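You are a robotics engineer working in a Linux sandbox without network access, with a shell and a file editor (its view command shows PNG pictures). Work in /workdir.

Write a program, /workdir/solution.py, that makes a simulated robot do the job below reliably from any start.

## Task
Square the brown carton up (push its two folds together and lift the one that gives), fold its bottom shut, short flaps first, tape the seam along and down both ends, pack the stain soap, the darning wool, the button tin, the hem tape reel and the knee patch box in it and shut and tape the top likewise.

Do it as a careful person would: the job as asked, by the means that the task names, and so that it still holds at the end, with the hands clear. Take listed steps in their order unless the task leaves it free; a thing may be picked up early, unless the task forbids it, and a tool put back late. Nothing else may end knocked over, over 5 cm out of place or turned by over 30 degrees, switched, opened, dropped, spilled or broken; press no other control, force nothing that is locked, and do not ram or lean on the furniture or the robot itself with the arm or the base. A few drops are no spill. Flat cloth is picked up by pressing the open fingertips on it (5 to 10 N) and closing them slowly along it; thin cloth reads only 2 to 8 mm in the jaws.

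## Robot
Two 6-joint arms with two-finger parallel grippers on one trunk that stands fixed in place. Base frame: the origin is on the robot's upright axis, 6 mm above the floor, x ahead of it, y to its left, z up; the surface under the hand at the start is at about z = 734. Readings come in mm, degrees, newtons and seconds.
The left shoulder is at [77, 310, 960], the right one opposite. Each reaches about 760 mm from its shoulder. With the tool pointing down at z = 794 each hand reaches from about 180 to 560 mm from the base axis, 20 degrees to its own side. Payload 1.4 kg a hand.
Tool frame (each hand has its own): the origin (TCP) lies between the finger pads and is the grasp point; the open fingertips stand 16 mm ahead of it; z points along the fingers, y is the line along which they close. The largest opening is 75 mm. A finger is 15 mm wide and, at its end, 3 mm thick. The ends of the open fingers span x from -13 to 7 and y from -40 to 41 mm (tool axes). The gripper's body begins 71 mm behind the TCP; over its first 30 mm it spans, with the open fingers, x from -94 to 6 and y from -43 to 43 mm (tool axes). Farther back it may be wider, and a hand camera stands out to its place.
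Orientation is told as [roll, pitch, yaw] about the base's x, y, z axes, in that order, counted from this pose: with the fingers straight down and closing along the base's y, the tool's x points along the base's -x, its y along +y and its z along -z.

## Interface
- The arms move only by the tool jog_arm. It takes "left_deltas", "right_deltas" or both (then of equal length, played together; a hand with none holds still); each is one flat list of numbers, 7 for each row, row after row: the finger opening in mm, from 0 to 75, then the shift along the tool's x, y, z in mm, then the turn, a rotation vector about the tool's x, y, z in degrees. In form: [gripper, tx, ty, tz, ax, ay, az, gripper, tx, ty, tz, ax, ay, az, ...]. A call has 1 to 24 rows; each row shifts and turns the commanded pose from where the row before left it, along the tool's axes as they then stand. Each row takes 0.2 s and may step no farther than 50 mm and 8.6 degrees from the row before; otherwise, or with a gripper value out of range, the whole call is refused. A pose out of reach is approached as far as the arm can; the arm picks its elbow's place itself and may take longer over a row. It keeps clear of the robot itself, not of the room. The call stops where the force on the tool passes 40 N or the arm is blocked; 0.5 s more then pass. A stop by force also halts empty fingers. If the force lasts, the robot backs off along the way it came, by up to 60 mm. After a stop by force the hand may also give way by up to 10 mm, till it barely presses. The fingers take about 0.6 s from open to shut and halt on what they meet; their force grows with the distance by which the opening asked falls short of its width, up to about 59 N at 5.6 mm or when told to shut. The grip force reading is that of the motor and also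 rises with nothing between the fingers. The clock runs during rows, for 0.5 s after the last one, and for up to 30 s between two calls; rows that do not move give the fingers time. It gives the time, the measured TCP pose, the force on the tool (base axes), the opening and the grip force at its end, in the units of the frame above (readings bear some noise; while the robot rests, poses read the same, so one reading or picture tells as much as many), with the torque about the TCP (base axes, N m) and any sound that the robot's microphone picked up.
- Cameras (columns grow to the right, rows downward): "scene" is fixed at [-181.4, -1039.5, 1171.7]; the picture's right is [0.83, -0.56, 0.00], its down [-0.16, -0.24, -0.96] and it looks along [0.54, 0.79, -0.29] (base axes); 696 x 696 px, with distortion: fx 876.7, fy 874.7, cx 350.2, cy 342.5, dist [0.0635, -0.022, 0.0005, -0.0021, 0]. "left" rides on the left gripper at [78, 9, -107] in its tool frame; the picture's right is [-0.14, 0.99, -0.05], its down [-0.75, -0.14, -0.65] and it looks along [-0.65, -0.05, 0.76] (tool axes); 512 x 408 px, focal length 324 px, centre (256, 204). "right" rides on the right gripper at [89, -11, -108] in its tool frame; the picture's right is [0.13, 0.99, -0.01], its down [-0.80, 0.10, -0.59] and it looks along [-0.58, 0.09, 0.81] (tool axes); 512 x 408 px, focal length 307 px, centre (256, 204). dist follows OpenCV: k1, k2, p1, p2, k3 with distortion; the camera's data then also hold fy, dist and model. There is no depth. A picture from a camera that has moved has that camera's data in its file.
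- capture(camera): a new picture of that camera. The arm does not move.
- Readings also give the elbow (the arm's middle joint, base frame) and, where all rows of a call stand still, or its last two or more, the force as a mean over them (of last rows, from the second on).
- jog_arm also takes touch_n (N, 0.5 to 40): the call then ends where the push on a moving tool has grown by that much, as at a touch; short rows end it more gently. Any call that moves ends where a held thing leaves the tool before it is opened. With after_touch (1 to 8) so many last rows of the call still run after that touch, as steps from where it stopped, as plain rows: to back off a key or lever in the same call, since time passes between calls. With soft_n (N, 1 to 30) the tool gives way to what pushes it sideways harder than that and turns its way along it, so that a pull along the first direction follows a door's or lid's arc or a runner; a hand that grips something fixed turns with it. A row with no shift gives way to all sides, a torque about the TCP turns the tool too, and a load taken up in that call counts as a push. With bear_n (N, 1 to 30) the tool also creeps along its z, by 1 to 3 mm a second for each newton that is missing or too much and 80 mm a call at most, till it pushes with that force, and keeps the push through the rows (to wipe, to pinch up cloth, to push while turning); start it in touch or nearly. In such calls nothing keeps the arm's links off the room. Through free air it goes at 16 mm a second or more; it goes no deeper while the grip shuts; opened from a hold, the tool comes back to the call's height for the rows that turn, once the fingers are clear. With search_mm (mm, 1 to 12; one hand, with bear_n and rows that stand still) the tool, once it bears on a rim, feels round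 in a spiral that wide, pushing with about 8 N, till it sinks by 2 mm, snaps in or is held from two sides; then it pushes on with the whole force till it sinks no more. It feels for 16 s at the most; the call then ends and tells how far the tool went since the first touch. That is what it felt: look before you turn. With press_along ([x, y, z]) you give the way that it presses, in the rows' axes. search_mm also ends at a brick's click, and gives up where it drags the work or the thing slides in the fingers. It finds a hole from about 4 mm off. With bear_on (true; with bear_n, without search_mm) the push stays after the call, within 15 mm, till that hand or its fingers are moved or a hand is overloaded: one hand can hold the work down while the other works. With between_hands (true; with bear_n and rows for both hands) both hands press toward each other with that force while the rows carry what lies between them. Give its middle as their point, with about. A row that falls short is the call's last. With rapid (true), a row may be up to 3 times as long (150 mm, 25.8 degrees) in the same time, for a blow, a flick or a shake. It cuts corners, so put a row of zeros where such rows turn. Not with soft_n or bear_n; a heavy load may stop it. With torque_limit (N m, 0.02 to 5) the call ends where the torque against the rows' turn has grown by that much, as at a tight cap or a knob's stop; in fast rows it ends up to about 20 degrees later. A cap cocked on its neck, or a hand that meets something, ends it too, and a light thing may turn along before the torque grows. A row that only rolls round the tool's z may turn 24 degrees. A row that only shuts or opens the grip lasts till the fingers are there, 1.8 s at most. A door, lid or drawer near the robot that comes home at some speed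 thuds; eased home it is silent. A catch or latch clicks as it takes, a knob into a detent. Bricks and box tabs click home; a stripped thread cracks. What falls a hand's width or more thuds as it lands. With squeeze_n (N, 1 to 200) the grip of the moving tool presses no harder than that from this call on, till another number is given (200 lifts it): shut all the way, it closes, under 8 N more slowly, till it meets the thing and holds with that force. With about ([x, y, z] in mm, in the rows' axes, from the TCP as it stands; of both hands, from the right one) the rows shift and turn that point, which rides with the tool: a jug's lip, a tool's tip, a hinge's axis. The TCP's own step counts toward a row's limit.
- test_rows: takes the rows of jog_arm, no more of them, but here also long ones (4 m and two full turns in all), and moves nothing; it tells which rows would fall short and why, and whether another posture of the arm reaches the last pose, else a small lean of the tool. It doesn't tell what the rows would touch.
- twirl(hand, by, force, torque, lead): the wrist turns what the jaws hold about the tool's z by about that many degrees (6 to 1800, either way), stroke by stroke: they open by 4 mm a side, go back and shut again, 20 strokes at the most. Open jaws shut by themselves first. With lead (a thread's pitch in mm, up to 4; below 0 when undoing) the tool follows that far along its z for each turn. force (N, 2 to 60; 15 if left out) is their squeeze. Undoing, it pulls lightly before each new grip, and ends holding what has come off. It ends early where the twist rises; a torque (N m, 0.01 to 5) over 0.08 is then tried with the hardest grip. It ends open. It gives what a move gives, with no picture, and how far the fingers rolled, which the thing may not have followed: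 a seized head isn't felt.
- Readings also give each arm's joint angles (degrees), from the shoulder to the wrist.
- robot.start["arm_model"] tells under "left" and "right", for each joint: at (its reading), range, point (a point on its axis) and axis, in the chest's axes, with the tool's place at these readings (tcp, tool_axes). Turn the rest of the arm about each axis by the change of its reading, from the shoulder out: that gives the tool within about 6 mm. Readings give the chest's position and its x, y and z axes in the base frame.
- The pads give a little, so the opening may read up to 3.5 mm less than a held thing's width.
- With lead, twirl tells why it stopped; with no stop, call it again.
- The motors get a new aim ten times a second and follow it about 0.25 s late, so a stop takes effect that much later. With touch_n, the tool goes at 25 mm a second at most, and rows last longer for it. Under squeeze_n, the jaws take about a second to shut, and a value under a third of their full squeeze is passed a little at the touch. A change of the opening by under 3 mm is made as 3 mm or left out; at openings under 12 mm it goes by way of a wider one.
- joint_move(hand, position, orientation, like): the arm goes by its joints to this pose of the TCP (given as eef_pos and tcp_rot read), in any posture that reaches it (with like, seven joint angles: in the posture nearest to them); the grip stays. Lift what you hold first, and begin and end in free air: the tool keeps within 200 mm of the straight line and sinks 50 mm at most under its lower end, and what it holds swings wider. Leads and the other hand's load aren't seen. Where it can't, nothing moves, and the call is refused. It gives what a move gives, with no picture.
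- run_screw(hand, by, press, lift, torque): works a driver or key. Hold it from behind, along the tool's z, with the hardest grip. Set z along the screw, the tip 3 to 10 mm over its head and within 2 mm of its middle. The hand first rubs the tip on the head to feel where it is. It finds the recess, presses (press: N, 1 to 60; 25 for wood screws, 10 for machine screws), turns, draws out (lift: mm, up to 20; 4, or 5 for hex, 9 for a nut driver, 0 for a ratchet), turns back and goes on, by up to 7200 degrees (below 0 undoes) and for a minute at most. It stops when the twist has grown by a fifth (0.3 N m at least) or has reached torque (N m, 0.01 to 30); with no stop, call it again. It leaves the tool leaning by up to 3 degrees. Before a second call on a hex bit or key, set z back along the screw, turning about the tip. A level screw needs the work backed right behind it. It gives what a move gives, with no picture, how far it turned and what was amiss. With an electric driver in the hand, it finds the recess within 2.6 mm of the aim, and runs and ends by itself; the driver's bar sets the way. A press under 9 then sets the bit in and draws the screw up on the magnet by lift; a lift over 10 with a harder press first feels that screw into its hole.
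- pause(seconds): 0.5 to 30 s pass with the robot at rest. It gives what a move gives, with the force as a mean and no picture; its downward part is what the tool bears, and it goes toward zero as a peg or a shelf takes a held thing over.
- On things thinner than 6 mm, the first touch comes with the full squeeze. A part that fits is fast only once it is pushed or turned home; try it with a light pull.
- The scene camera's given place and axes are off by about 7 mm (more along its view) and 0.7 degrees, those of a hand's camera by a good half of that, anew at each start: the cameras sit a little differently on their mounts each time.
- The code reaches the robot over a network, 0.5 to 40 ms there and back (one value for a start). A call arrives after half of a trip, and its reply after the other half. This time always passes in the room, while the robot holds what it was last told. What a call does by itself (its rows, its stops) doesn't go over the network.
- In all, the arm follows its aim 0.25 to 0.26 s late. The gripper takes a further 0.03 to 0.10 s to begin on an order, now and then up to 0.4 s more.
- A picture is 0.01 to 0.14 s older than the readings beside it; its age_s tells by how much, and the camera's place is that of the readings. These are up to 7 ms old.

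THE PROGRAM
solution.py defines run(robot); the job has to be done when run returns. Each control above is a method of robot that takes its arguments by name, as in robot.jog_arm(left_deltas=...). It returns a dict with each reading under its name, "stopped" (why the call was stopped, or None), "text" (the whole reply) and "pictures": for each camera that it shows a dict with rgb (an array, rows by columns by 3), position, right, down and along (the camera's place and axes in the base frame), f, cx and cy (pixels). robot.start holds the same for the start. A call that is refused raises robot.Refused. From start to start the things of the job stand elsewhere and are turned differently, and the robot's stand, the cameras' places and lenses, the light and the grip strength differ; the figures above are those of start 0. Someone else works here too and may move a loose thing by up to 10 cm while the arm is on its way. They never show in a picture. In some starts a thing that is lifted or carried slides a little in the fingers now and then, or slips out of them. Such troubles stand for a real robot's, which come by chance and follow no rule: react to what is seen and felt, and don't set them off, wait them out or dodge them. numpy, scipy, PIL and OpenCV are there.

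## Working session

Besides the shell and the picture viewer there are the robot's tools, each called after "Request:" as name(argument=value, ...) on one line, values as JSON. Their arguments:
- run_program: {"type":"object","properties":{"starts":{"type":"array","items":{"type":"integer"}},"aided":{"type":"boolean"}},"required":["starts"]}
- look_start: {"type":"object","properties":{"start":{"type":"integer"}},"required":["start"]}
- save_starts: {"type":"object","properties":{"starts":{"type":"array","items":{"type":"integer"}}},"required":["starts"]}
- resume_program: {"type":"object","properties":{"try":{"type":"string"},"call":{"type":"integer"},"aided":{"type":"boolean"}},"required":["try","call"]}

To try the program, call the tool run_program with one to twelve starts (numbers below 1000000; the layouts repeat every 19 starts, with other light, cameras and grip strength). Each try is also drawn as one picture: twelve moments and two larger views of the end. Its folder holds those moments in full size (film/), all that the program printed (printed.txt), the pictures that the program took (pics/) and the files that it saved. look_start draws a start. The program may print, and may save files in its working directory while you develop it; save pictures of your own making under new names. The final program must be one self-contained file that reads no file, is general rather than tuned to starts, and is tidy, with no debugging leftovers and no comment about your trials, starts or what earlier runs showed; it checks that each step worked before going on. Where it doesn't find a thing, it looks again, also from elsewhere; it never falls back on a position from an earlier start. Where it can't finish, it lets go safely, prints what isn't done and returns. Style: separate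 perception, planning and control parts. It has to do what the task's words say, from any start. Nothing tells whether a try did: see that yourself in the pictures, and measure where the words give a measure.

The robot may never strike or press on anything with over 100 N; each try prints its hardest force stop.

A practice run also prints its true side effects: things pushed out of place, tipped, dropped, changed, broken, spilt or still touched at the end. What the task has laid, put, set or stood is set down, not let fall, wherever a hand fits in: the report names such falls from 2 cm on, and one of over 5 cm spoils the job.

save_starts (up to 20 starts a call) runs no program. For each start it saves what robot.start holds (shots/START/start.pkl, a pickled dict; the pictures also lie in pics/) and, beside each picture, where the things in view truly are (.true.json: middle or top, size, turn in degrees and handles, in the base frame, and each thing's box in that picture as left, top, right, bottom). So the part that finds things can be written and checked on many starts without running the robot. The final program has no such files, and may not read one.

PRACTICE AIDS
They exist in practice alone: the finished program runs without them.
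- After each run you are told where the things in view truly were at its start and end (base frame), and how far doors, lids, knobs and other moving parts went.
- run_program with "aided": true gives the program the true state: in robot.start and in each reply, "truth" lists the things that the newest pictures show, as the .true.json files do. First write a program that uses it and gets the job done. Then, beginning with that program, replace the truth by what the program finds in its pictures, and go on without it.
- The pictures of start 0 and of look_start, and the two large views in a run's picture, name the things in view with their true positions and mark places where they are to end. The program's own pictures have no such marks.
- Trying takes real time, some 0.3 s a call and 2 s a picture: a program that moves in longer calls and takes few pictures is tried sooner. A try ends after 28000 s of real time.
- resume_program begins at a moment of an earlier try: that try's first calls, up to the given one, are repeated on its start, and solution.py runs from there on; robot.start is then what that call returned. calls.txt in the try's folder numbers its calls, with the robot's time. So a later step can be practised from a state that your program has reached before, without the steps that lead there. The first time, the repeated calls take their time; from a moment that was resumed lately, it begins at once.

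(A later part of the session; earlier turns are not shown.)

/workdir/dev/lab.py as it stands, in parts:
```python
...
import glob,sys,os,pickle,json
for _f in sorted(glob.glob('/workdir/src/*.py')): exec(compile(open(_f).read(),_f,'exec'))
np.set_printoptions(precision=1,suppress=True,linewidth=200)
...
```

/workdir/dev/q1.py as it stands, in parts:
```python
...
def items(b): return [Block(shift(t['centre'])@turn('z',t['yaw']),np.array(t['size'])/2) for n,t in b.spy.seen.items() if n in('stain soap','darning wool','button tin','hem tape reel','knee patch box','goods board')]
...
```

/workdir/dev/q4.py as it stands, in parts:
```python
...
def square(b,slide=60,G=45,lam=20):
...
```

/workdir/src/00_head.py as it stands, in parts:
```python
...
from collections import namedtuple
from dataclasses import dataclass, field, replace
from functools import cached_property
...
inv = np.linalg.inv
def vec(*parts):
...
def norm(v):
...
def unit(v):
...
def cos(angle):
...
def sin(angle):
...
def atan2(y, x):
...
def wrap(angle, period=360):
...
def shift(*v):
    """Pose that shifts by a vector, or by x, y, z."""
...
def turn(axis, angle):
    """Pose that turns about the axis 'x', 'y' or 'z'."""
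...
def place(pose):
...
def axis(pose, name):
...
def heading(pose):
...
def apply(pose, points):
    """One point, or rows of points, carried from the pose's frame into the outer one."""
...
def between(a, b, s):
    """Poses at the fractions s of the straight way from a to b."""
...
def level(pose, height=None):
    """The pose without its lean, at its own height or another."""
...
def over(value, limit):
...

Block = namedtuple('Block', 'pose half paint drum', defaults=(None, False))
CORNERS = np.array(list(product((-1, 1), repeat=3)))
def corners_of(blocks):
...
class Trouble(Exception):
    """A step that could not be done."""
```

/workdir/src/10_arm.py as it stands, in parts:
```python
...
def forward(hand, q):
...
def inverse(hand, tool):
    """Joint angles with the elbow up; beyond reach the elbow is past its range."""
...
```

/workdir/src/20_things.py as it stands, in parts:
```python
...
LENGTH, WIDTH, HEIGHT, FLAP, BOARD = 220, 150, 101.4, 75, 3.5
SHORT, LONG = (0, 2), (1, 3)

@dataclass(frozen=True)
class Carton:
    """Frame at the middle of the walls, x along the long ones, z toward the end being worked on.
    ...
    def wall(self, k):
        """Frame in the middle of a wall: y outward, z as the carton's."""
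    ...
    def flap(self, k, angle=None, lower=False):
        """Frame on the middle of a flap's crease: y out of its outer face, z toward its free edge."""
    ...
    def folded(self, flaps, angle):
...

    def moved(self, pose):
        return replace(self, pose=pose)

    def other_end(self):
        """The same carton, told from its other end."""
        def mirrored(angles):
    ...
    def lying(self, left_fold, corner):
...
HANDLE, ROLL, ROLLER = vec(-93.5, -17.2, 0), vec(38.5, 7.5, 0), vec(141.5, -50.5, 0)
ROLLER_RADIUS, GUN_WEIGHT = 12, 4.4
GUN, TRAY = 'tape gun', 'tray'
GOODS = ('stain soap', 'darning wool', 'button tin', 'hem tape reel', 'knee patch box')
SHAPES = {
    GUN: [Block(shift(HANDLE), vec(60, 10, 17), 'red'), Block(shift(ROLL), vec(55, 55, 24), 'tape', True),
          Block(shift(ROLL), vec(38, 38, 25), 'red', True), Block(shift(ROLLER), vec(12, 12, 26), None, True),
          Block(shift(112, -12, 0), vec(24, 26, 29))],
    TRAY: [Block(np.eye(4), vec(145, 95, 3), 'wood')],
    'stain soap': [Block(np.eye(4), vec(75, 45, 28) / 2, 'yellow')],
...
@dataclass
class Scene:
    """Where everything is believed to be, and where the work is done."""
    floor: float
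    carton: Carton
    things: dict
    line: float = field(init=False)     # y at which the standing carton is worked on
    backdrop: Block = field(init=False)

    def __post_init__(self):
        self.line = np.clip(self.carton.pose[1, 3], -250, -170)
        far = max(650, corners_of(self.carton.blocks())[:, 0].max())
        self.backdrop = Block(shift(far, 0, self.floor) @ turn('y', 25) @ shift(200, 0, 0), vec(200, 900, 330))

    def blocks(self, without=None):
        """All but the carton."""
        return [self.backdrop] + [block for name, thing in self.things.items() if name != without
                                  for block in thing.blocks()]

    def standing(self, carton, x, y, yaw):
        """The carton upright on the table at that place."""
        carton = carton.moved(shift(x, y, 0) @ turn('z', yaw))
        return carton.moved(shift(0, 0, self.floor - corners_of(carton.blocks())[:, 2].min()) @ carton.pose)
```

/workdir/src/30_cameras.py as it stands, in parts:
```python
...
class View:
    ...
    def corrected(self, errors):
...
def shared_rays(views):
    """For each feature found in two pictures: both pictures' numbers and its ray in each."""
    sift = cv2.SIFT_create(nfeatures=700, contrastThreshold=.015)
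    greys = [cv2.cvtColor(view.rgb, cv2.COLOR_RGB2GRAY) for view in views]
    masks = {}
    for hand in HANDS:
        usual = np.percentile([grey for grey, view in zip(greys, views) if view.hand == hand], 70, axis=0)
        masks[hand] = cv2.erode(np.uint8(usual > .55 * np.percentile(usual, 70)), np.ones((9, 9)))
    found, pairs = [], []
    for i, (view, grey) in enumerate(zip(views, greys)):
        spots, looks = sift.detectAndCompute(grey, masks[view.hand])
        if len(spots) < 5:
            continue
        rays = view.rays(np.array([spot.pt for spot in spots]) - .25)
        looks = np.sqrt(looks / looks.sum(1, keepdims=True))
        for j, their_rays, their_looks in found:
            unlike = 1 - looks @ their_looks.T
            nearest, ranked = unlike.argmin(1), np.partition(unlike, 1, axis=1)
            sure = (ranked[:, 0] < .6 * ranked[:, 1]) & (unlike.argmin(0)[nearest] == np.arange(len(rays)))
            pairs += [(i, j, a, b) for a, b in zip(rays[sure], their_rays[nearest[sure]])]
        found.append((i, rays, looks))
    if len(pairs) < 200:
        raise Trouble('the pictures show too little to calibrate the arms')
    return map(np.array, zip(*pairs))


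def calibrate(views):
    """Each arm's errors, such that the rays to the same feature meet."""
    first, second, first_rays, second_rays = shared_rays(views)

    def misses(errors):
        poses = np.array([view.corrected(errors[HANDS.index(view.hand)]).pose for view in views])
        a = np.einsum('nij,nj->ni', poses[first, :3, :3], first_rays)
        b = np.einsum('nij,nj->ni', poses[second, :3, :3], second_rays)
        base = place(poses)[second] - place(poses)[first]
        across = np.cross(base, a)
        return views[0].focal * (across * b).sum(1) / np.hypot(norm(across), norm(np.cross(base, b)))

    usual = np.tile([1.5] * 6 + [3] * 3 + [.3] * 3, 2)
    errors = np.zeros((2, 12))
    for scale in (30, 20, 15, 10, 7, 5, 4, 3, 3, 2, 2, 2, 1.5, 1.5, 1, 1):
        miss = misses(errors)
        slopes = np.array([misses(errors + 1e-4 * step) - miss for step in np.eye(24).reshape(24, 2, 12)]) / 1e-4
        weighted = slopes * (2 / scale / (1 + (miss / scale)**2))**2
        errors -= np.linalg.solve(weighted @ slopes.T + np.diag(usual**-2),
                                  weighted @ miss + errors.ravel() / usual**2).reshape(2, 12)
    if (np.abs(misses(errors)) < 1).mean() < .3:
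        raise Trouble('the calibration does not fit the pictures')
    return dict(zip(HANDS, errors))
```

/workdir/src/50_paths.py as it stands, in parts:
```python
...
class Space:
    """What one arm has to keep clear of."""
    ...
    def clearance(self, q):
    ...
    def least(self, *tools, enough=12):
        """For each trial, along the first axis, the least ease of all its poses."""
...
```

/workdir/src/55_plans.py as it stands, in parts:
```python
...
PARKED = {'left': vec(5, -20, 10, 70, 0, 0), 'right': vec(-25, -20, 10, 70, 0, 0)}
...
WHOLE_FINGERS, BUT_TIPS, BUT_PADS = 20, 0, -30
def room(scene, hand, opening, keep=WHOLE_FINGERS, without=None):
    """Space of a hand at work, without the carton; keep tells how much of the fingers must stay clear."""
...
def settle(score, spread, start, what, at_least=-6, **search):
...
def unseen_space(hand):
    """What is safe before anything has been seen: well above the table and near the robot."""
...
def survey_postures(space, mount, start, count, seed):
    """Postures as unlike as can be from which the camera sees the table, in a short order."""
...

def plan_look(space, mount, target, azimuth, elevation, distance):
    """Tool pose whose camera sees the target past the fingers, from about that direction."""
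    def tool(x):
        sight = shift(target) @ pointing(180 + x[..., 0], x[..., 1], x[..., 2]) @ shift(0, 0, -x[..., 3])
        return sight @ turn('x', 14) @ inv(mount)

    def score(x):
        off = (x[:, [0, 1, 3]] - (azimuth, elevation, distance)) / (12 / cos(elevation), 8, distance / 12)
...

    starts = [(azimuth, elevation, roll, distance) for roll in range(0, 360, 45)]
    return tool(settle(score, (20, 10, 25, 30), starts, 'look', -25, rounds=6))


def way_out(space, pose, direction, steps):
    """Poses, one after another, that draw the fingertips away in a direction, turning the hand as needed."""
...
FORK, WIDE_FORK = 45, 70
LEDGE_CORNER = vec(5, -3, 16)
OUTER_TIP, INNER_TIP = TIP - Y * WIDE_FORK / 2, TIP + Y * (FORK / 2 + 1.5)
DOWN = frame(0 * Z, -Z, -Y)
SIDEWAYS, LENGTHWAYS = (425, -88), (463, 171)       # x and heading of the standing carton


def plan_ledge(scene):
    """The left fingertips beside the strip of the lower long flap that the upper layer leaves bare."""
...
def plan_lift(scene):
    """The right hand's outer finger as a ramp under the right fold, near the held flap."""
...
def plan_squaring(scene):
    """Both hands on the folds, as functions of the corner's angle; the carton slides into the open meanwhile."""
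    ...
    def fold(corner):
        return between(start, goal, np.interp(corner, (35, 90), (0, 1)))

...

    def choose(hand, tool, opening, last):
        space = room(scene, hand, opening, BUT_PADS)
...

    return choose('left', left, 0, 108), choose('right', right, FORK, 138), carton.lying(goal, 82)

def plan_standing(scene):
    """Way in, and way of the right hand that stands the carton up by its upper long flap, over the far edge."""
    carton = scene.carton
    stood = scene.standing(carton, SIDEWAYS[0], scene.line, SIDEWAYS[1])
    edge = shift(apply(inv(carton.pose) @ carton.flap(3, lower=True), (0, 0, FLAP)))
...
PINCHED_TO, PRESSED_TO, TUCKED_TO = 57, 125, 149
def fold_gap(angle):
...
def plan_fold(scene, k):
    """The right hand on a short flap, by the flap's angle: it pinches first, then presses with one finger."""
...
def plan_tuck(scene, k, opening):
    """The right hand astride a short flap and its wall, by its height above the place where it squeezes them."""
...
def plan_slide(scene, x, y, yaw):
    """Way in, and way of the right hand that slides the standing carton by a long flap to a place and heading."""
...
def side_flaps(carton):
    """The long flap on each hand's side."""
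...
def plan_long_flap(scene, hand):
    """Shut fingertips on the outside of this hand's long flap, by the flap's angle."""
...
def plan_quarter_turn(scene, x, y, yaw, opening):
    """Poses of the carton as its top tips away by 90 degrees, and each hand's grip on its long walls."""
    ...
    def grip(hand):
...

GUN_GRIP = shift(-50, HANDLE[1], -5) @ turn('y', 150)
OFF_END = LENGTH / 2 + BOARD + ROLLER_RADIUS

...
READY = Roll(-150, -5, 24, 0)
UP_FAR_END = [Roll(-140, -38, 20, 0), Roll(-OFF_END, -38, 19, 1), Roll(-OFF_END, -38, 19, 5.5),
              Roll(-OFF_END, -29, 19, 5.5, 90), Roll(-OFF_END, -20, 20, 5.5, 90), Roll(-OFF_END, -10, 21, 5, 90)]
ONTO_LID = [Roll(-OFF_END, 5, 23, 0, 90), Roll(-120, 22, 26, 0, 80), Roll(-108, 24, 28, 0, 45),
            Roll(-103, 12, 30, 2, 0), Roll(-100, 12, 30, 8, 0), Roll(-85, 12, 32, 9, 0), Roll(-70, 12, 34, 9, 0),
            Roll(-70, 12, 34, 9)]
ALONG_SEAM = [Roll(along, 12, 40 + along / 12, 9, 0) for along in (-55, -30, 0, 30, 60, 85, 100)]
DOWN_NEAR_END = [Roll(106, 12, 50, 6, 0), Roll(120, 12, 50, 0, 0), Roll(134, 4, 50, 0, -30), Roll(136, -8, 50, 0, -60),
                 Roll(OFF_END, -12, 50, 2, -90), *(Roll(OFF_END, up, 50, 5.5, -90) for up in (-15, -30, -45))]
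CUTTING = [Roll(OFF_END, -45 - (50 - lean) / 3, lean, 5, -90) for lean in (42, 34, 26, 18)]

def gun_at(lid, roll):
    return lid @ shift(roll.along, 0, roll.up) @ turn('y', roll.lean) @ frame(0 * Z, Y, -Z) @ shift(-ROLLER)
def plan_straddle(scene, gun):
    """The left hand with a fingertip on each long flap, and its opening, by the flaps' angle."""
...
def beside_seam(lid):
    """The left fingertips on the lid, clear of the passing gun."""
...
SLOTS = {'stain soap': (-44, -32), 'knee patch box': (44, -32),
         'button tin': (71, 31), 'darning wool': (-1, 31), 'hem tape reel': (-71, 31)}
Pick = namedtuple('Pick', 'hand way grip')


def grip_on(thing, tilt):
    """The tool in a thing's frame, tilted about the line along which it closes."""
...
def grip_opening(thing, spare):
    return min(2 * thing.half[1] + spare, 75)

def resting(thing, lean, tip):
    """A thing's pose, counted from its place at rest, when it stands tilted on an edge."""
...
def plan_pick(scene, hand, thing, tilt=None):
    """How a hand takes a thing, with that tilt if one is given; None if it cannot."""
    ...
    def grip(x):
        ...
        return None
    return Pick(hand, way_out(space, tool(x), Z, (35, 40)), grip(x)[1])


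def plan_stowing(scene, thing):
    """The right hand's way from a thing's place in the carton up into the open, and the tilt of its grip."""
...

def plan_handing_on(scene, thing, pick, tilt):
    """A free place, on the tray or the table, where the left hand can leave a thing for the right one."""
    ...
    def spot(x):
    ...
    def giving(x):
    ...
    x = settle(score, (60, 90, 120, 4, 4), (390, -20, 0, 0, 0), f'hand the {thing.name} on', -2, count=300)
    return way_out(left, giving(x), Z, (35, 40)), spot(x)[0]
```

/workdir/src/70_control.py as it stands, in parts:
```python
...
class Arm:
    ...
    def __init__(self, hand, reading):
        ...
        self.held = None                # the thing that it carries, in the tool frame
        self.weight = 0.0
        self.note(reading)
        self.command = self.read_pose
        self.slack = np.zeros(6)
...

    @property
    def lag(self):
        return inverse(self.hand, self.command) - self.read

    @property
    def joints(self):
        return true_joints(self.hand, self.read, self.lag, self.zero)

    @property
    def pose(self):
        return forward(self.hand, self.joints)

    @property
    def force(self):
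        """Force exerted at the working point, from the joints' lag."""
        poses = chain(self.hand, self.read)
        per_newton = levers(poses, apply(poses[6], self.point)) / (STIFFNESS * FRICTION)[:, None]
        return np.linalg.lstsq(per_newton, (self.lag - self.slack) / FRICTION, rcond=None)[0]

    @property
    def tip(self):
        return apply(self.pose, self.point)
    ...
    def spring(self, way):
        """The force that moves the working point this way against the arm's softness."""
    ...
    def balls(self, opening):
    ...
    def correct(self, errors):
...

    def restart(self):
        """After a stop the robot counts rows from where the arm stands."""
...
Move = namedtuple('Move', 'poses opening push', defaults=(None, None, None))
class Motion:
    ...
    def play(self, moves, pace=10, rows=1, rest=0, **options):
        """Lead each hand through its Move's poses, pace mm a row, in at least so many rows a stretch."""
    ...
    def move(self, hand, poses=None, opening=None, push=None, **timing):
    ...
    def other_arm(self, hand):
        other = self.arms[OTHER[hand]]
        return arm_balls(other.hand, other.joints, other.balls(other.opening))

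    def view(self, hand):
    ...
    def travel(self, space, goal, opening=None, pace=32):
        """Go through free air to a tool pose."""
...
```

```bash
cd /workdir; cat > src/75_bench.py <<'E'
# ============================================================== control: getting about and looking

VANTAGES = ({'left': (115, 42), 'right': (-135, 48)}, {'left': (140, 55), 'right': (-175, 55)},
            {'left': (90, 35), 'right': (-100, 45)})


class Moved(Trouble):
    """A thing is no longer where a move was planned for."""


class Bench(Motion):
    """Moves the arms round what is known of the scene, and looks to keep that knowledge fresh."""

    def __init__(self, robot):
        super().__init__(robot)
        self.left, self.right = self.arms.values()
        self.scene = None
        self.expected = None        # the carton as the move under way should leave it

    def space(self, hand, opening=None):
        arm = self.arms[hand]
        if self.scene is None:
            return replace(unseen_space(hand), other=self.other_arm(hand))
        blocks = self.scene.blocks(arm.held and arm.held.name) + self.scene.carton.blocks()
        return Space(hand, arm.balls(arm.gap if opening is None else opening), self.scene.floor, blocks,
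                     self.other_arm(hand))

    def go(self, hand, goal, opening=None):
        self.travel(self.space(hand, opening), goal, opening, pace=20 if self.arms[hand].held else 32)

    def park(self, hand):
        self.go(hand, forward(hand, PARKED[hand]))

    def make_room(self, hand, poses):
        """Park the other arm if it is in the way of these poses."""
        space, q = replace(self.space(hand), floor=0, blocks=[]), inverse(hand, poses)
        if np.any(space.clearance(q) < np.minimum(replace(space, other=None).clearance(q), 30)):
            self.park(OTHER[hand])

    def back_off(self):
        """Stop pushing, let go of the carton and draw the hands out of whatever they are in."""
        for hand, arm in self.arms.items():
            arm.restart_aim()
            if self.space(hand).clearance(arm.joints) < 10:
                opening = None if arm.held or not arm.pinching else 30
                direction = Z if arm.held else unit(.5 * Z - axis(arm.aim, 'z'))
                with suppress(Trouble):
                    self.move(hand, None, opening, 0 * Z, rows=3)
                    self.move(hand, way_out(self.space(hand), arm.aim, direction, (20, 20, 20)))
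            arm.push, arm.pinching = 0 * Z, False

    def survey(self):
        """Look at the table from many postures, to calibrate the arms and to find everything."""
        views = []
        for seed in range(3):
            for hand, arm in self.arms.items():
                self.park(OTHER[hand])
                for pose in survey_postures(self.space(hand), arm.mount, arm.joints, 14, seed):
                    self.go(hand, pose, 75)
                    views.append(self.view(hand))
            errors = calibrate(views)
            self.scene = errors and find_scene([view.corrected(errors[view.hand]) for view in views])
            if self.scene:
                for hand, arm in self.arms.items():
                    arm.correct(errors[hand])
                return
        raise Trouble('the things of the job were not found')

    def look(self, hand, target, azimuth, elevation, distance):
        """A picture of the target; a hand that is well placed for it stays where it is."""
        arm = self.arms[hand]
        space = replace(self.space(hand, 75), other=None)
        pose = plan_look(space, arm.mount, target, azimuth, elevation, distance, arm.aim)
        if pose is not arm.aim:
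            self.make_room(hand, pose)
            self.go(hand, pose, None if arm.held else 75)
        return self.view(hand)

    def watch(self):
        """Find the carton anew with both cameras; returns their pictures."""
        guesses = [carton for carton in (self.expected, self.scene.carton) if carton]
        self.scene.doubts, self.expected = guesses, None
        target, views = place(guesses[0].pose), []
        for vantage in VANTAGES:
            views += [self.look(hand, target, *vantage[hand], 400) for hand in HANDS]
            found = find_carton(views, self.scene, guesses)
            if found:
                self.scene.carton, self.scene.doubts = found, []
                return views
        raise Trouble('the carton was not found')

    def approach(self, expected, **goals):
        """Bring hands to poses and openings beside the carton, and see that it is still there."""
        for hand, (pose, opening) in goals.items():
            if hand == next(iter(goals)):
                self.make_room(hand, pose)
            self.go(hand, pose, opening)
        if not still_there([self.view(hand) for hand in HANDS], self.scene, self.scene.carton):
            raise Moved('the carton has moved')
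        self.expected = expected

    def pinch(self, hand):
        self.arms[hand].pinching = True
        self.move(hand, opening=0, rows=4, rest=2, squeeze_n=200)
        if not 1 < self.arms[hand].gap < 12:
            raise Trouble('the fingers missed the flap')

    def unpinch(self, hand, opening):
        self.move(hand, opening=opening, rows=2, rest=1)
        self.arms[hand].pinching = False

    def attempt(self, act, *details):
        """Try a move on the carton and look at what came of it."""
        for _ in range(4):
            moved = False
            try:
                act(self, *details)
            except Trouble as trouble:
                print(f'Setback: {trouble}.')
                moved = isinstance(trouble, Moved)
                self.back_off()
            self.left.point = self.right.point = TIP
            views = self.watch()
            if not moved:
                break
        return views

    def until(self, done, act, *details, tries=3):
        """Repeat a move till the carton is seen to be as wanted."""
        for _ in range(tries):
            if not done(self.scene.carton):
                self.attempt(act, *details)
        if not done(self.scene.carton):
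            raise Trouble(f"could not {act.__name__.replace('_', ' ')}")
E
cat > src/80_carton.py <<'E'
# ============================================================== control: working the carton

def fading(push, *shares):
    return push * vec(*shares)[:, None]


def lift_the_fold(bench):
    """Pin the lower layer, push the right fold toward the left one and lift it, so that the carton stays ajar."""
    scene, left, right = bench.scene, bench.left, bench.right
    ledge, ramp, fold = plan_ledge(scene), plan_lift(scene), scene.carton.left_fold
    across, table = axis(fold, 'x'), fold[2, 3]
    bench.approach(scene.carton.lying(fold, 15), right=(ramp(0, 16, 30), WIDE_FORK), left=(ledge(-140, 25), 0))
    left.point, right.point = LEDGE_CORNER, OUTER_TIP
    bench.play({'left': Move(ledge(-140, 0), push=-2 * Z), 'right': Move(ramp(0, 16, -2), push=-2 * Z)}, pace=6, rest=1)
    left_low, right_low = left.tip[2] - table, right.tip[2] - table - 1.5
    height = left_low + 6
    bench.move('left', ledge(-138, height), push=0 * Z, rows=3)
    for y in range(-134, -113, 4):
        height += .8 * np.clip(table + left_low + 8 - left.tip[2], -3, 3)
        bench.move('left', ledge(y, height), rows=2)
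    bench.move('left', ledge(y, left_low + 3), push=-4 * Z, rows=4)
    bench.move('left', push=-13 * Z, rows=5)
    pinned = left.tip[2]
    bench.move('right', ramp(0, -3, right_low), push=-across - Z, pace=6)
    bench.play({'left': Move(push=3 * across - 13 * Z), 'right': Move(ramp(0, -6, right_low), push=-5.5 * across - Z)},
               rows=4)
    lift = 0
    for corner in (3, 8, 14, 21, 29, 38, 47):
        inward = np.interp(corner, (30, 58), (5.5, 4.5)) * across
        lift = np.clip(lift + .3 * right.miss[2] + (corner < 15), -2, 4)
        bench.play({'left': Move(push=.6 * inward - 13 * Z),
                    'right': Move(ramp(corner, -6, right_low), push=lift * Z - inward)}, pace=6, rows=3)
        if norm(right.miss) > 28 or left.tip[2] > pinned + 6:
            break
    bench.move('right', ramp(corner * vec(.83, .66, .5, .35), -6), push=fading(right.push, .6, .3, 0, 0), pace=6)
    bench.move('left', push=-2 * Z, rows=3)
    bench.move('right', ramp(.35 * corner, 30, 10))
    bench.move('left', ledge(vec(-138, -150), vec(left_low + 6, 30)), push=0 * Z)


def push_the_folds_together(bench):
    """Open the carton well past square, so that it springs back to square."""
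    scene, left, right = bench.scene, bench.left, bench.right
    on_left, on_right, fold, squared = plan_squaring(scene)
    ajar = scene.carton.corner
    bench.approach(squared, right=(on_right(ajar, 15, 30), FORK), left=(on_left(ajar, 15, 30), 0))
    right.point = INNER_TIP

    def push(corner, left_push, right_push, out=0):
        bench.play({'left': Move(on_left(corner, out), push=left_push),
                    'right': Move(on_right(corner, out), push=right_push)}, pace=6, rows=3)

    across = axis(fold(ajar), 'x')
    push(ajar, -2 * Z, -.5 * Z, 15)
    push(ajar, 2 * across - 2 * Z, -2 * across - .7 * Z)
    left_bias = right_bias = 0 * Z
    for corner in (ajar + 6, ajar + 13, *np.arange(108, ajar + 19, -11.5)[::-1]):
        slope = WIDTH * sin(corner) / (LENGTH - 15 + WIDTH * cos(corner))
        turning = min((corner - ajar) / 4, np.interp(corner, (25, 100), (2.6, 4.2)))
        squeeze, across = turning / (sin(corner) - slope * cos(corner)), axis(fold(corner), 'x')
        push(corner, (squeeze * (1 - .3 * slope) - right_bias @ across) * across - 2 * Z + left_bias,
             right_bias - squeeze * (across + slope * Z))
        if max(norm(left.miss), norm(right.miss)) > 40:
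            raise Trouble('the folds did not give')
        left_bias = left_bias + .5 * left.spring(left.miss) * (1 - Z)
        right_bias = right_bias + .5 * right.spring(right.miss)

    def onward(corner):
        return Z * cos(corner) - across * sin(corner)

    def bearing_down(corner, turning):
        return (Z + .2 * across) * np.clip(turning / ((Z + .2 * across) @ onward(corner)), -12, 0)

    turning = right.push @ onward(corner)
    push(corner, 0 * Z, bearing_down(corner, turning))
    scene.carton = scene.carton.lying(fold(corner), corner)
    bench.move('left', way_out(bench.space('left'), left.aim, -axis(left.aim, 'z'), (30, 30)))
    bench.park('left')
    for corner in (116, 124, 132, 138):
        bench.move('right', on_right(corner), push=bearing_down(corner, max(turning, 2)), pace=6, rows=3)
        turning += .1 * right.miss @ onward(corner)
    bench.move('right', on_right(np.linspace(125, 75, 6)), push=fading(right.push, .85, .7, .5, .2, 0, 0), pace=6)
    bench.move('right', on_right(75, 10, 30))


def stand_the_carton_up(bench):
    way_in, poses, stood = plan_standing(bench.scene)
    bench.make_room('right', poses)
    bench.approach(stood, right=(way_in[0], 60))
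    bench.move('right', np.r_[way_in[1:], poses[:1]], rest=1)
    bench.pinch('right')
    bench.move('right', poses[1:], rows=3)
    bench.unpinch('right', 40)
    bench.scene.carton = stood
    bench.move('right', way_out(bench.space('right'), poses[-1], Z, (25, 30)), pace=8)


def slide_the_carton(bench, x, y, yaw):
    way_in, poses, slid = plan_slide(bench.scene, x, y, yaw)
    bench.make_room('right', poses)
    bench.approach(slid, right=(way_in[0], 40))
    bench.move('right', way_in[1], pace=8)
    bench.pinch('right')
    bench.move('right', poses[1:], pace=12, rest=2)
    bench.unpinch('right', 40)
    bench.scene.carton = slid
    bench.move('right', poses[-1] @ inv(way_in[1]) @ way_in[0])


def fold_a_short_flap(bench, k):
    """Bend it in a pinch, then press it on, always downward, so that the carton does not slide."""
    carton, right = bench.scene.carton, bench.right
    tool, first = plan_fold(bench.scene, k), min(carton.upper[k], PINCHED_TO)

    def down(angle):
        outward = np.interp(angle, (20, 48, 57, 90, 130), (0, .33, .22, 0, -.25))
        return -Z - outward[..., None] * axis(carton.wall(k), 'y')

    bench.approach(carton.folded([k], 82), right=(tool(first, 30), 40))
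    bench.move('right', tool(first), pace=8)
    bench.pinch('right')
    angles = np.linspace(first, PINCHED_TO, 6)[1:]
    bench.move('right', tool(angles), push=fading(down(angles), 3, 4, 5, 6, 7), pace=6, rest=1)
    angles = np.linspace(PINCHED_TO + 1, PRESSED_TO, 13)
    bench.move('right', tool(angles[0]), fold_gap(angles[0]), rest=2)
    right.pinching = False
    for angle in angles[1:]:
        bench.move('right', tool(angle), fold_gap(angle), np.clip(.7 - right.force[2], 5, 11) * down(angle),
                   pace=12, rows=2)
        if norm(right.miss) > 24:
            break
    back = tool(angle - vec(15, 30, 45), turned_as=angle)
    bench.move('right', np.r_[back, shift(20 * Z) @ back[-1:]], push=fading(right.push, .55, .2, 0, 0), pace=6)


def crease_a_short_flap(bench, k):
    """Squeeze it toward its wall, so that it stays down and lets the long flaps pass."""
    opening, half = 62, (180 - TUCKED_TO) / 2
    tool = plan_tuck(bench.scene, k, opening)
    bench.approach(bench.scene.carton.folded([k], 88), right=(tool(80)[0], opening))
    bench.move('right', tool(50, 25, 0), push=fading(-Z, 1, 3, 3.5), pace=7, rest=1)
    if norm(bench.right.miss) < 20:
        bench.move('right', opening=116 * sin(half) + 2 * BOARD * cos(half), push=-2.5 * Z, rows=4, rest=1)
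        bench.move('right', opening=opening, rows=2)
    bench.move('right', tool(25, 50, 80), push=fading(-Z, 1, 0, 0), pace=8)


def fold_the_long_flaps(bench):
    """Push both in at once, so that the pushes balance."""
    carton = bench.scene.carton
    flaps = side_flaps(carton)
    tools = {hand: plan_long_flap(bench.scene, hand) for hand in reversed(HANDS)}
    first = {hand: carton.upper[k] for hand, k in flaps.items()}

    def bending(hand, angle):
        return -np.interp(angle - first[hand], (0, 10, 30), (0, 3.5, 6)) * axis(carton.flap(flaps[hand], angle), 'y')

    bench.approach(carton.folded(LONG, 48), **{hand: (tool(first[hand], 25), 0) for hand, tool in tools.items()})
    bench.play({hand: Move(tool(first[hand])) for hand, tool in tools.items()}, pace=6)
    reached = dict(first)
    for share in (.05, .09, .14, .19, .26, .34, .43, .52, .63, .74, .86, 1):
        moves = {}
        for hand, arm in bench.arms.items():
            angle = first[hand] + share * (88 - first[hand])
            push = arm.push + .7 * arm.spring(arm.miss) + bending(hand, angle) - bending(hand, reached[hand])
            moves[hand], reached[hand] = Move(tools[hand](angle), push=at_most(push, 13)), angle
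        bench.play(moves, pace=4, rows=2)
        if max(norm(arm.miss) for arm in bench.arms.values()) > 35:
            raise Trouble('the long flaps jam')
    bench.play({hand: Move(tool(vec(70, 55, 45, 40), vec(0, 0, 0, 20)), push=fading(bench.arms[hand].push, .5, 0, 0, 0))
                for hand, tool in tools.items()}, pace=6)


def tip_the_carton(bench, x, y, yaw):
    """Lift it between both hands and give it a quarter turn, its top going away from the robot."""
    carton, opening = bench.scene.carton, 60
    poses, grips = plan_quarter_turn(bench.scene, x, y, yaw, opening)

    def hold(poses, squeeze, lift=0, off=0, **timing):
        bench.play({hand: Move(poses @ grips[hand](off), push=lift * Z - squeeze * axis(carton.moved(poses).wall(k), 'y'))
                    for hand, k in side_flaps(carton).items()}, **timing)

    bench.approach(carton.moved(poses[-1]), **{hand: (carton.pose @ grips[hand](25), opening) for hand in reversed(HANDS)})
    hold(carton.pose, 1, pace=6)
    hold(carton.pose, 6, rows=4)
    hold(poses[1], 6, .5, rows=4)
    hold(poses[2:-1], 6, .5, pace=9)
    hold(poses[-1], 6, -.7, rows=5)
    bench.scene.carton = bench.expected
    hold(poses[-1], 0, rows=4)
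    hold(poses[-1], 0, off=25, pace=6)
E
cat > src/82_things.py <<'E'
# ============================================================== control: taking and laying down

def locate(bench, name):
    """Find a thing anew; the cameras go to other places till one of them shows it."""
    thing, views = bench.scene.things[name], []
    nearer = 'left' if thing.pose[1, 3] > -100 else 'right'
    bearing = atan2(*(SHOULDER[nearer] - place(thing.pose))[1::-1])
    for hand, turned, elevation, distance in ((nearer, 0, 65, 300), (nearer, 40, 55, 380), (nearer, -40, 55, 380)):
        views.append(bench.look(hand, place(thing.pose), bearing + turned, elevation, distance))
        found = find_thing(views, bench.scene, thing)
        if found:
            bench.scene.things[name] = found
            return found
    raise Trouble(f'the {name} was not found')


def take(bench, thing, pick):
    arm = bench.arms[pick.hand]
    bench.make_room(arm.hand, pick.way)
    bench.go(arm.hand, pick.way[-1], pick.opening)
    if not still_there([bench.view(arm.hand)], bench.scene, thing):
        raise Moved(f'the {thing.name} has moved')
    bench.move(arm.hand, pick.way[-2::-1], pace=8, rest=1)
    bench.move(arm.hand, push=at_most(arm.spring(arm.miss), 3), rows=2)
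    if norm(arm.miss) > 10:
        raise Trouble(f'the fingers did not get round the {thing.name}')
    bench.move(arm.hand, opening=0, push=0 * Z, rows=4, rest=4, squeeze_n=thing.squeeze)
    if abs(arm.gap - thing.width) > 7:
        bench.move(arm.hand, opening=pick.opening, rows=3)
        raise Trouble(f'the fingers missed the {thing.name}')
    held = inv(arm.pose) @ thing.pose
    arm.held = thing.moved(shift(0, -apply(held, thing.handle)[1], 0) @ held)
    for share in (.5, 1):
        arm.weight = share * thing.weight
        bench.move(arm.hand, between(*pick.way[:2], share / 4), rows=2)
    bench.move(arm.hand, pick.way[1:])
    if abs(arm.gap - thing.width) > 7:
        raise Trouble(f'the {thing.name} slipped out')


def see_in_hand(bench, arm, views):
    """Correct how the held thing sits in the fingers."""
    found = find_held(views, bench.scene, arm.held.moved(arm.pose @ arm.held.pose))
    if found:
        arm.held = found.moved(inv(arm.pose) @ found.pose)


def lay_down(bench, arm, way, opening):
    """Follow the way backward till the held thing bears on what lies under it, let go and come out again."""
    bench.make_room(arm.hand, way)
    bench.go(arm.hand, way[-1])
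    bench.move(arm.hand, way[-2:0:-1], pace=8)
    steady = at_most(arm.spring(arm.miss * (1 - Z)), 2) * (1 - Z)
    bench.move(arm.hand, way[0], push=steady, pace=5)
    arm.weight = 0
    bench.move(arm.hand, push=steady - 3.5 * Z, rows=3, rest=1)
    if norm(arm.miss) > 15:
        arm.weight = arm.held.weight
        bench.move(arm.hand, way[1:], push=0 * Z)
        raise Trouble(f'the {arm.held.name} met something on its way down')
    bench.scene.things[arm.held.name] = arm.held.moved(level(arm.pose @ arm.held.pose))
    bench.move(arm.hand, shift(-arm.miss * Z) @ way[0], push=steady, rows=2)
    arm.held = None
    bench.move(arm.hand, opening=opening, rows=1, rest=4)
    bench.move(arm.hand, way[1:], push=0 * Z, pace=8)


# ============================================================== control: taping

def roll_along(bench, lid, course, bias):
    """Lead the gun's roller along a course; the bias makes up for what drags it off its way."""
    right, axes = bench.right, lid[:3, :3]
    for roll in course:
        outward = Z if roll.up > 5 else X * np.sign(roll.along)
        drawing = 0 if roll.draw is None else 2.3 * vec(cos(roll.draw), 0, sin(roll.draw))
        bench.move('right', gun_at(lid, roll) @ inv(right.held.pose), push=axes @ (drawing - roll.press * outward) + bias,
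                   pace=5, rows=2)
        miss = axes.T @ right.miss
        if roll.press:
            miss -= outward * (miss @ outward)
        bias = at_most(.85 * bias + .6 * right.spring(axes @ miss), 3)
    return bias


def hold_the_long_flaps(bench, gun):
    carton = bench.scene.carton
    tool, opening = plan_straddle(bench.scene, gun)
    angles = np.linspace(min(carton.upper[1], carton.upper[3]), 90, 6)
    bench.approach(carton.folded(range(4), 90), left=(tool(angles[0], 25), min(opening(angles[0]) + 15, 75)))
    bench.move('left', tool(angles[0]), pace=6)
    bench.move('left', tool(angles[1:]), opening(angles[1:]), fading(-Z, 3, 6, 9, 12, 14), pace=4, rows=3)
    bench.move('left', push=-19 * Z, rows=3)
    if bench.left.miss[2] < -10:
        raise Trouble('the long flaps do not lie flat')
    bench.scene.carton = bench.expected


def draw_the_tape(bench):
    """Up the far end, along the seam and down the near end, while the left hand holds the flaps."""
    scene, left, right = bench.scene, bench.left, bench.right
    lid = scene.carton.lid
    hold_the_long_flaps(bench, right.held.moved(gun_at(lid, ONTO_LID[-1])))
    bench.go('right', gun_at(lid, READY) @ inv(right.held.pose))
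    see_in_hand(bench, right, [bench.view(hand) for hand in HANDS])
    right.point = apply(right.held.pose, ROLLER)
    bias = roll_along(bench, lid, UP_FAR_END + ONTO_LID, 0 * Z)
    bench.move('left', shift(20 * Z) @ left.aim, push=0 * Z, rows=4)
    bench.move('left', shift(25 * Z) @ beside_seam(lid), 0)
    bench.move('left', beside_seam(lid), pace=5)
    bench.move('left', push=-19 * Z, rows=4)
    bench.heard = ''
    roll_along(bench, lid, ALONG_SEAM + DOWN_NEAR_END + CUTTING, bias)
    roll_along(bench, lid, [CUTTING[-1]._replace(along=150, press=0, draw=None)], 0 * Z)
    bench.move('left', shift(40 * Z) @ left.aim, push=0 * Z)


def tape_the_seam(bench):
    """Take the gun, tape, and lay the gun back at its place."""
    scene, right = bench.scene, bench.right
    if not right.held:
        gun = locate(bench, GUN)
        take(bench, gun, plan_gun_pick(scene, gun))
    try:
        draw_the_tape(bench)
    except Trouble:
        bench.back_off()
        raise
    finally:
        if right.held:
            right.point = TIP
            lay_down(bench, right, plan_gun_way(scene, scene.gun_place @ inv(right.held.pose)), GUN_OPENING)


# ============================================================== control: packing

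def pack(bench, name):
    """Put one of the goods in the carton; the left hand passes it on if the right one cannot reach it."""
    scene, left, right = bench.scene, bench.left, bench.right
    if not right.held:
        thing = locate(bench, name)
        if scene.holds(thing):
            return
        tilt = plan_stowing_tilt(scene, thing)
        pick = plan_pick(scene, 'right', thing, tilt)
        if pick is None:
            pick = plan_pick(scene, 'left', thing)
            if pick is None:
                raise Trouble(f'the {name} is out of reach')
            way = plan_handing_on(scene, thing, pick, tilt)
            take(bench, thing, pick)
            lay_down(bench, left, way, pick.opening)
            return
        take(bench, thing, pick)
    see_in_hand(bench, right, [bench.view('right')])
    lay_down(bench, right, plan_stowing(scene, right.held), grip_opening(right.held, 8))
E
cat > src/90_job.py <<'E'
# ============================================================== the job

def square_up(bench):
    bench.until(lambda carton: carton.corner > 9, lift_the_fold, tries=4)
    bench.until(lambda carton: carton.corner > 77, push_the_folds_together)
    bench.until(lambda carton: carton.pose[2, 2] > .9, stand_the_carton_up)


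def bring_to(bench, x, y, yaw):
    def there(carton):
        return norm(place(carton.pose)[:2] - (x, y)) < 22 and abs(wrap(heading(carton.pose) - yaw, 180)) < 8
    bench.until(there, slide_the_carton, x, y, yaw)


def fold_shut(bench):
    scene = bench.scene
    for _ in range(3):
        for k in SHORT:
            bring_to(bench, *scene.sideways)
            bench.until(lambda carton, k=k: carton.upper[k] > 60, fold_a_short_flap, k)
        for k in reversed(SHORT):
            bring_to(bench, *scene.sideways)
            bench.attempt(crease_a_short_flap, k)
            bench.until(lambda carton, k=k: carton.upper[k] > 80, crease_a_short_flap, k)
        bring_to(bench, *scene.lengthways)
        bench.attempt(fold_the_long_flaps)
        if min(scene.carton.upper) > 35:
            return
    raise Trouble('the long flaps do not fold')


def tape(bench):
    for _ in range(3):
        if is_taped(bench.attempt(tape_the_seam), bench.scene):
            return
    raise Trouble('the tape does not hold')


def turn_over(bench):
    scene = bench.scene
    bench.until(lambda carton: carton.pose[2, 2] < .5, tip_the_carton, *scene.halfway)
    bench.until(lambda carton: carton.pose[2, 2] < -.9, tip_the_carton, *scene.packing)
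    scene.carton = scene.carton.other_end()


def pack_all(bench):
    scene = bench.scene
    for name in GOODS:
        for _ in range(6):
            try:
                pack(bench, name)
            except Trouble as trouble:
                print(f'Setback: {trouble}.')
                bench.back_off()
            if scene.holds(scene.things[name]) and scene.holds(locate(bench, name)):
                break
        else:
            raise Trouble(f'the {name} is not in the carton')
    bench.watch()


STEPS = (('find the things', Bench.survey), ('square the carton up', square_up),
         ('fold the bottom shut', fold_shut), ('tape the bottom', tape), ('turn the carton over', turn_over),
         ('pack the goods', pack_all), ('fold the top shut', fold_shut), ('tape the top', tape))


def run(robot):
    bench = Bench(robot)
    for k, (_, step) in enumerate(STEPS):
        try:
            step(bench)
        except Trouble as trouble:
            print(f"Not done: {', '.join(what for what, _ in STEPS[k:])} ({trouble}).")
            bench.back_off()
            break
    else:
        print('The carton is packed and sealed.')
    for hand in HANDS:
        with suppress(Trouble):
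            bench.park(hand)
E
python3 - <<'E'
import re
def sub(f,a,b,n=1):
    s=open(f).read(); assert s.count(a)>=1,(f,a); open(f,'w').write(s.replace(a,b) if n==0 else s.replace(a,b,n))
S='/workdir/src/'
sub(S+'00_head.py',"from dataclasses","from contextlib import suppress\nfrom dataclasses")
sub(S+'00_head.py',"Block = namedtuple","def at_most(v, size):\n    return v * size / max(norm(v), size)\n\n\nBlock = namedtuple")
f=S+'20_things.py'
sub(f,"GOODS = ('stain soap', 'darning wool', 'button tin', 'hem tape reel', 'knee patch box')","GOODS = ('stain soap', 'darning wool', 'button tin', 'hem tape reel', 'knee patch box')")
sub(f,"ROLLER_RADIUS, GUN_WEIGHT = 12, 4.4","ROLLER_RADIUS = 12")
sub(f,"""    def moved(self, pose):
        return replace(self, pose=pose)

    def blocks(self):
        return [block._replace""","""    @property
    def handle(self):
        return place(SHAPES[self.name][0].pose)

    @property
    def width(self):
        return 2 * SHAPES[self.name][0].half[1]

    @property
    def weight(self):
        return 4.4 if self.name == GUN else .5

    @property
    def squeeze(self):
        return 200 if self.name == GUN else 10

    def moved(self, pose):
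        return replace(self, pose=pose)

    def blocks(self):
        return [block._replace""")
s=open(f).read(); s=s[:s.index('@dataclass\nclass Scene')]+'''class Scene:
    """Where everything is believed to be, and where the work is done."""

    def __init__(self, floor, carton, things):
        self.floor, self.carton, self.things = floor, carton, things
        self.doubts = []        # other ways in which the carton may stand, till it is seen again
        self.gun_place = things[GUN].pose
        far = max(650, corners_of(carton.blocks())[:, 0].max())
        self.backdrop = Block(shift(far, 0, floor) @ turn('y', 25) @ shift(200, 0, 0), vec(200, 900, 330))
        line = np.clip(carton.pose[1, 3], -250, -170)
        self.sideways, self.lengthways = (425, line, -88), (463, line, 171)
        self.halfway, self.packing = (450, line, 0), (440, line, atan2(line + 300, 380))

    def blocks(self, without=None):
        """All but the carton."""
        bodies = [thing for name, thing in self.things.items() if name != without] + self.doubts
        return [self.backdrop] + [block for body in bodies for block in body.blocks()]

    def standing(self, carton, x, y, yaw):
        """The carton upright on the table at that place."""
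        carton = carton.moved(shift(x, y, 0) @ turn('z', yaw))
        return carton.moved(shift(0, 0, self.floor - corners_of(carton.blocks())[:, 2].min()) @ carton.pose)

    def holds(self, thing):
        return (np.abs(apply(inv(self.carton.pose), place(thing.pose))) < vec(LENGTH, WIDTH, HEIGHT) / 2).all()
'''
open(f,'w').write(s)
sub(S+'00_head.py',"dataclass, field, replace","dataclass, replace")
f=S+'30_cameras.py'
sub(f,"""    if len(pairs) < 200:
        raise Trouble('the pictures show too little to calibrate the arms')
    return map(np.array, zip(*pairs))""","    return pairs")
sub(f,'''"""Each arm's errors, such that the rays to the same feature meet."""
    first, second, first_rays, second_rays = shared_rays(views)
''','''"""Each arm's errors, such that the rays to the same feature meet; None if the pictures do not tell."""
    pairs = shared_rays(views)
    if len(pairs) < 200:
        return None
    first, second, first_rays, second_rays = map(np.array, zip(*pairs))
''')
sub(f,"""    if (np.abs(misses(errors)) < 1).mean() < .3:
        raise Trouble('the calibration does not fit the pictures')
    return dict(zip(HANDS, errors))""","    return dict(zip(HANDS, errors)) if (np.abs(misses(errors)) < 1).mean() > .3 else None")
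f=S+'55_plans.py'
sub(f,'def plan_look(space, mount, target, azimuth, elevation, distance):\n    """Tool pose whose camera sees the target past the fingers, from about that direction."""','def plan_look(space, mount, target, azimuth, elevation, distance, present):\n    """Tool pose whose camera sees the target past the fingers from about that direction; the present one if it will do."""')
sub(f,"""    return tool(settle(score, (20, 10, 25, 30), starts, 'look', -25, rounds=6))""","""    best = tool(settle(score, (20, 10, 25, 30), starts, 'look', -25, rounds=6))
    facing = unit(apply(inv(present @ mount @ turn('x', -14)), target))[2] > cos(12)
    return present if facing and norm(place(present @ mount) - place(best @ mount)) < distance / 5 else best""")
sub(f,"SIDEWAYS, LENGTHWAYS = (425, -88), (463, 171)       # x and heading of the standing carton\n","")
sub(f,"scene.standing(carton, SIDEWAYS[0], scene.line, SIDEWAYS[1])","scene.standing(carton, *scene.sideways)")
sub(f,"choose('right', right, FORK, 138), carton.lying(goal, 82)","choose('right', right, FORK, 138), fold, carton.lying(goal, 82)")
sub(f,"np.interp(corner, (35, 90), (0, 1)))","np.interp(corner, (max(35, carton.corner + 6), max(90, carton.corner + 25)), (0, 1)))")
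sub(f,"Pick = namedtuple('Pick', 'hand way grip')\n","")
sub(f,"GUN_GRIP = shift(-50, HANDLE[1], -5) @ turn('y', 150)\n","Pick = namedtuple('Pick', 'hand way grip opening')\nGUN_GRIP, GUN_OPENING = shift(-50, HANDLE[1], -5) @ turn('y', 150), 55\n")
sub(f,"def gun_at(lid, roll):",'''def plan_gun_way(scene, tool):
    """The right hand's way up from the lying gun."""
    return way_out(room(scene, 'right', GUN_OPENING, BUT_PADS, GUN), tool, Z, (35, 45))


def plan_gun_pick(scene, gun):
    return Pick('right', plan_gun_way(scene, gun.pose @ GUN_GRIP), GUN_GRIP, GUN_OPENING)


def gun_at(lid, roll):''')
sub(f,"(35, 40)), grip(x)[1])","(35, 40)), grip(x)[1], grip_opening(thing, 18))")
sub(f,"return min(2 * thing.half[1] + spare, 75)","return min(thing.width + spare, 75)")
s=open(f).read();a=s.index('def plan_stowing');b=s.index('def plan_handing_on')
s=s[:a]+'''def slot_of(scene, thing):
    """A thing's pose at its place in the carton, and the right hand's space there."""
    slot = scene.carton.lid @ turn('z', 180) @ shift(*SLOTS[thing.name], 4 - HEIGHT + thing.half[2])
    return slot, replace(room(scene, 'right', grip_opening(thing, 4), BUT_TIPS), blocks=scene.carton.blocks())


def plan_stowing_tilt(scene, thing):
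    """The tilt of the grip with which the right hand gets a thing to its place."""
    slot, space = slot_of(scene, thing)

    def score(x):
        tools = slot @ resting(thing, x[:, 1], 0) @ grip_on(thing, x[:, 0])
        return space.least(tools, enough=10) - .1 * np.abs(x[:, 1]) - over(np.abs(x[:, 1]), 10)

    return settle(score, (20, 6), (0, 0), f'put the {thing.name} in the carton')[0]


def plan_stowing(scene, held):
    """The right hand's way from the held thing's place in the carton up into the open."""
    slot, space = slot_of(scene, held)

    def tool(x):
        return slot @ resting(held, x[..., 0], x[..., 1]) @ inv(held.pose)

    def score(x):
        return space.least(tool(x), enough=10) - .1 * np.abs(x).sum(1) - over(np.abs(x), 10).sum(1)

    x = settle(score, (6, 3), (0, 0), f'put the {held.name} in the carton', rounds=5)
    return way_out(space, tool(x), Z, (25, 25, 30, 40, 40, 40))


'''+s[b:]
s=s.replace("return way_out(left, giving(x), Z, (35, 40)), spot(x)[0]","return way_out(left, giving(x), Z, (35, 40))")
open(f,'w').write(s)
f=S+'70_control.py'
sub(f,"        self.weight = 0.0\n","        self.weight = 0.0\n        self.pinching = False\n")
sub(f,"    def restart(self):",'''    def restart_aim(self):
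        """Take the place where the tool is for its aim."""
        self.aim, self.push = self.pose, at_most(self.force, 10)

    def restart(self):''')
sub(f,"other.balls(other.opening)","other.balls(other.gap)")
E
cat > dev/ed.py <<'E'
def sub(f,a,b,n=1):
    import glob
    if not f.startswith('/'): f=glob.glob('/workdir/src/%s*'%f)[0]
    s=open(f).read(); assert s.count(a)>=1,(f,a); assert n==0 or s.count(a)==1,('many',f,a); open(f,'w').write(s.replace(a,b))
def cut(f,a,b,new):
    """replace from marker a up to (not including) marker b"""
    import glob
    if not f.startswith('/'): f=glob.glob('/workdir/src/%s*'%f)[0]
    s=open(f).read(); i=s.index(a); j=len(s) if b is None else s.index(b,i+1); open(f,'w').write(s[:i]+new+s[j:])
E
mkdir -p old/dev; mv dev/{bot,cam,kin,lab,lay,m1,plan,g1}.py dev/[cefqst][0-9]*.py dev/states old/dev/; mkdir dev/states; ls dev; cat runs/048_start7/calls.txt | head -3; cat runs/048_start7/printed.txt | head
```

```text
__pycache__
cal7.npy
ed.py
last
montage.py
pics.py
states
use
1 4.0 s jog_arm
2 9.4 s jog_arm
3 13.5 s jog_arm
```

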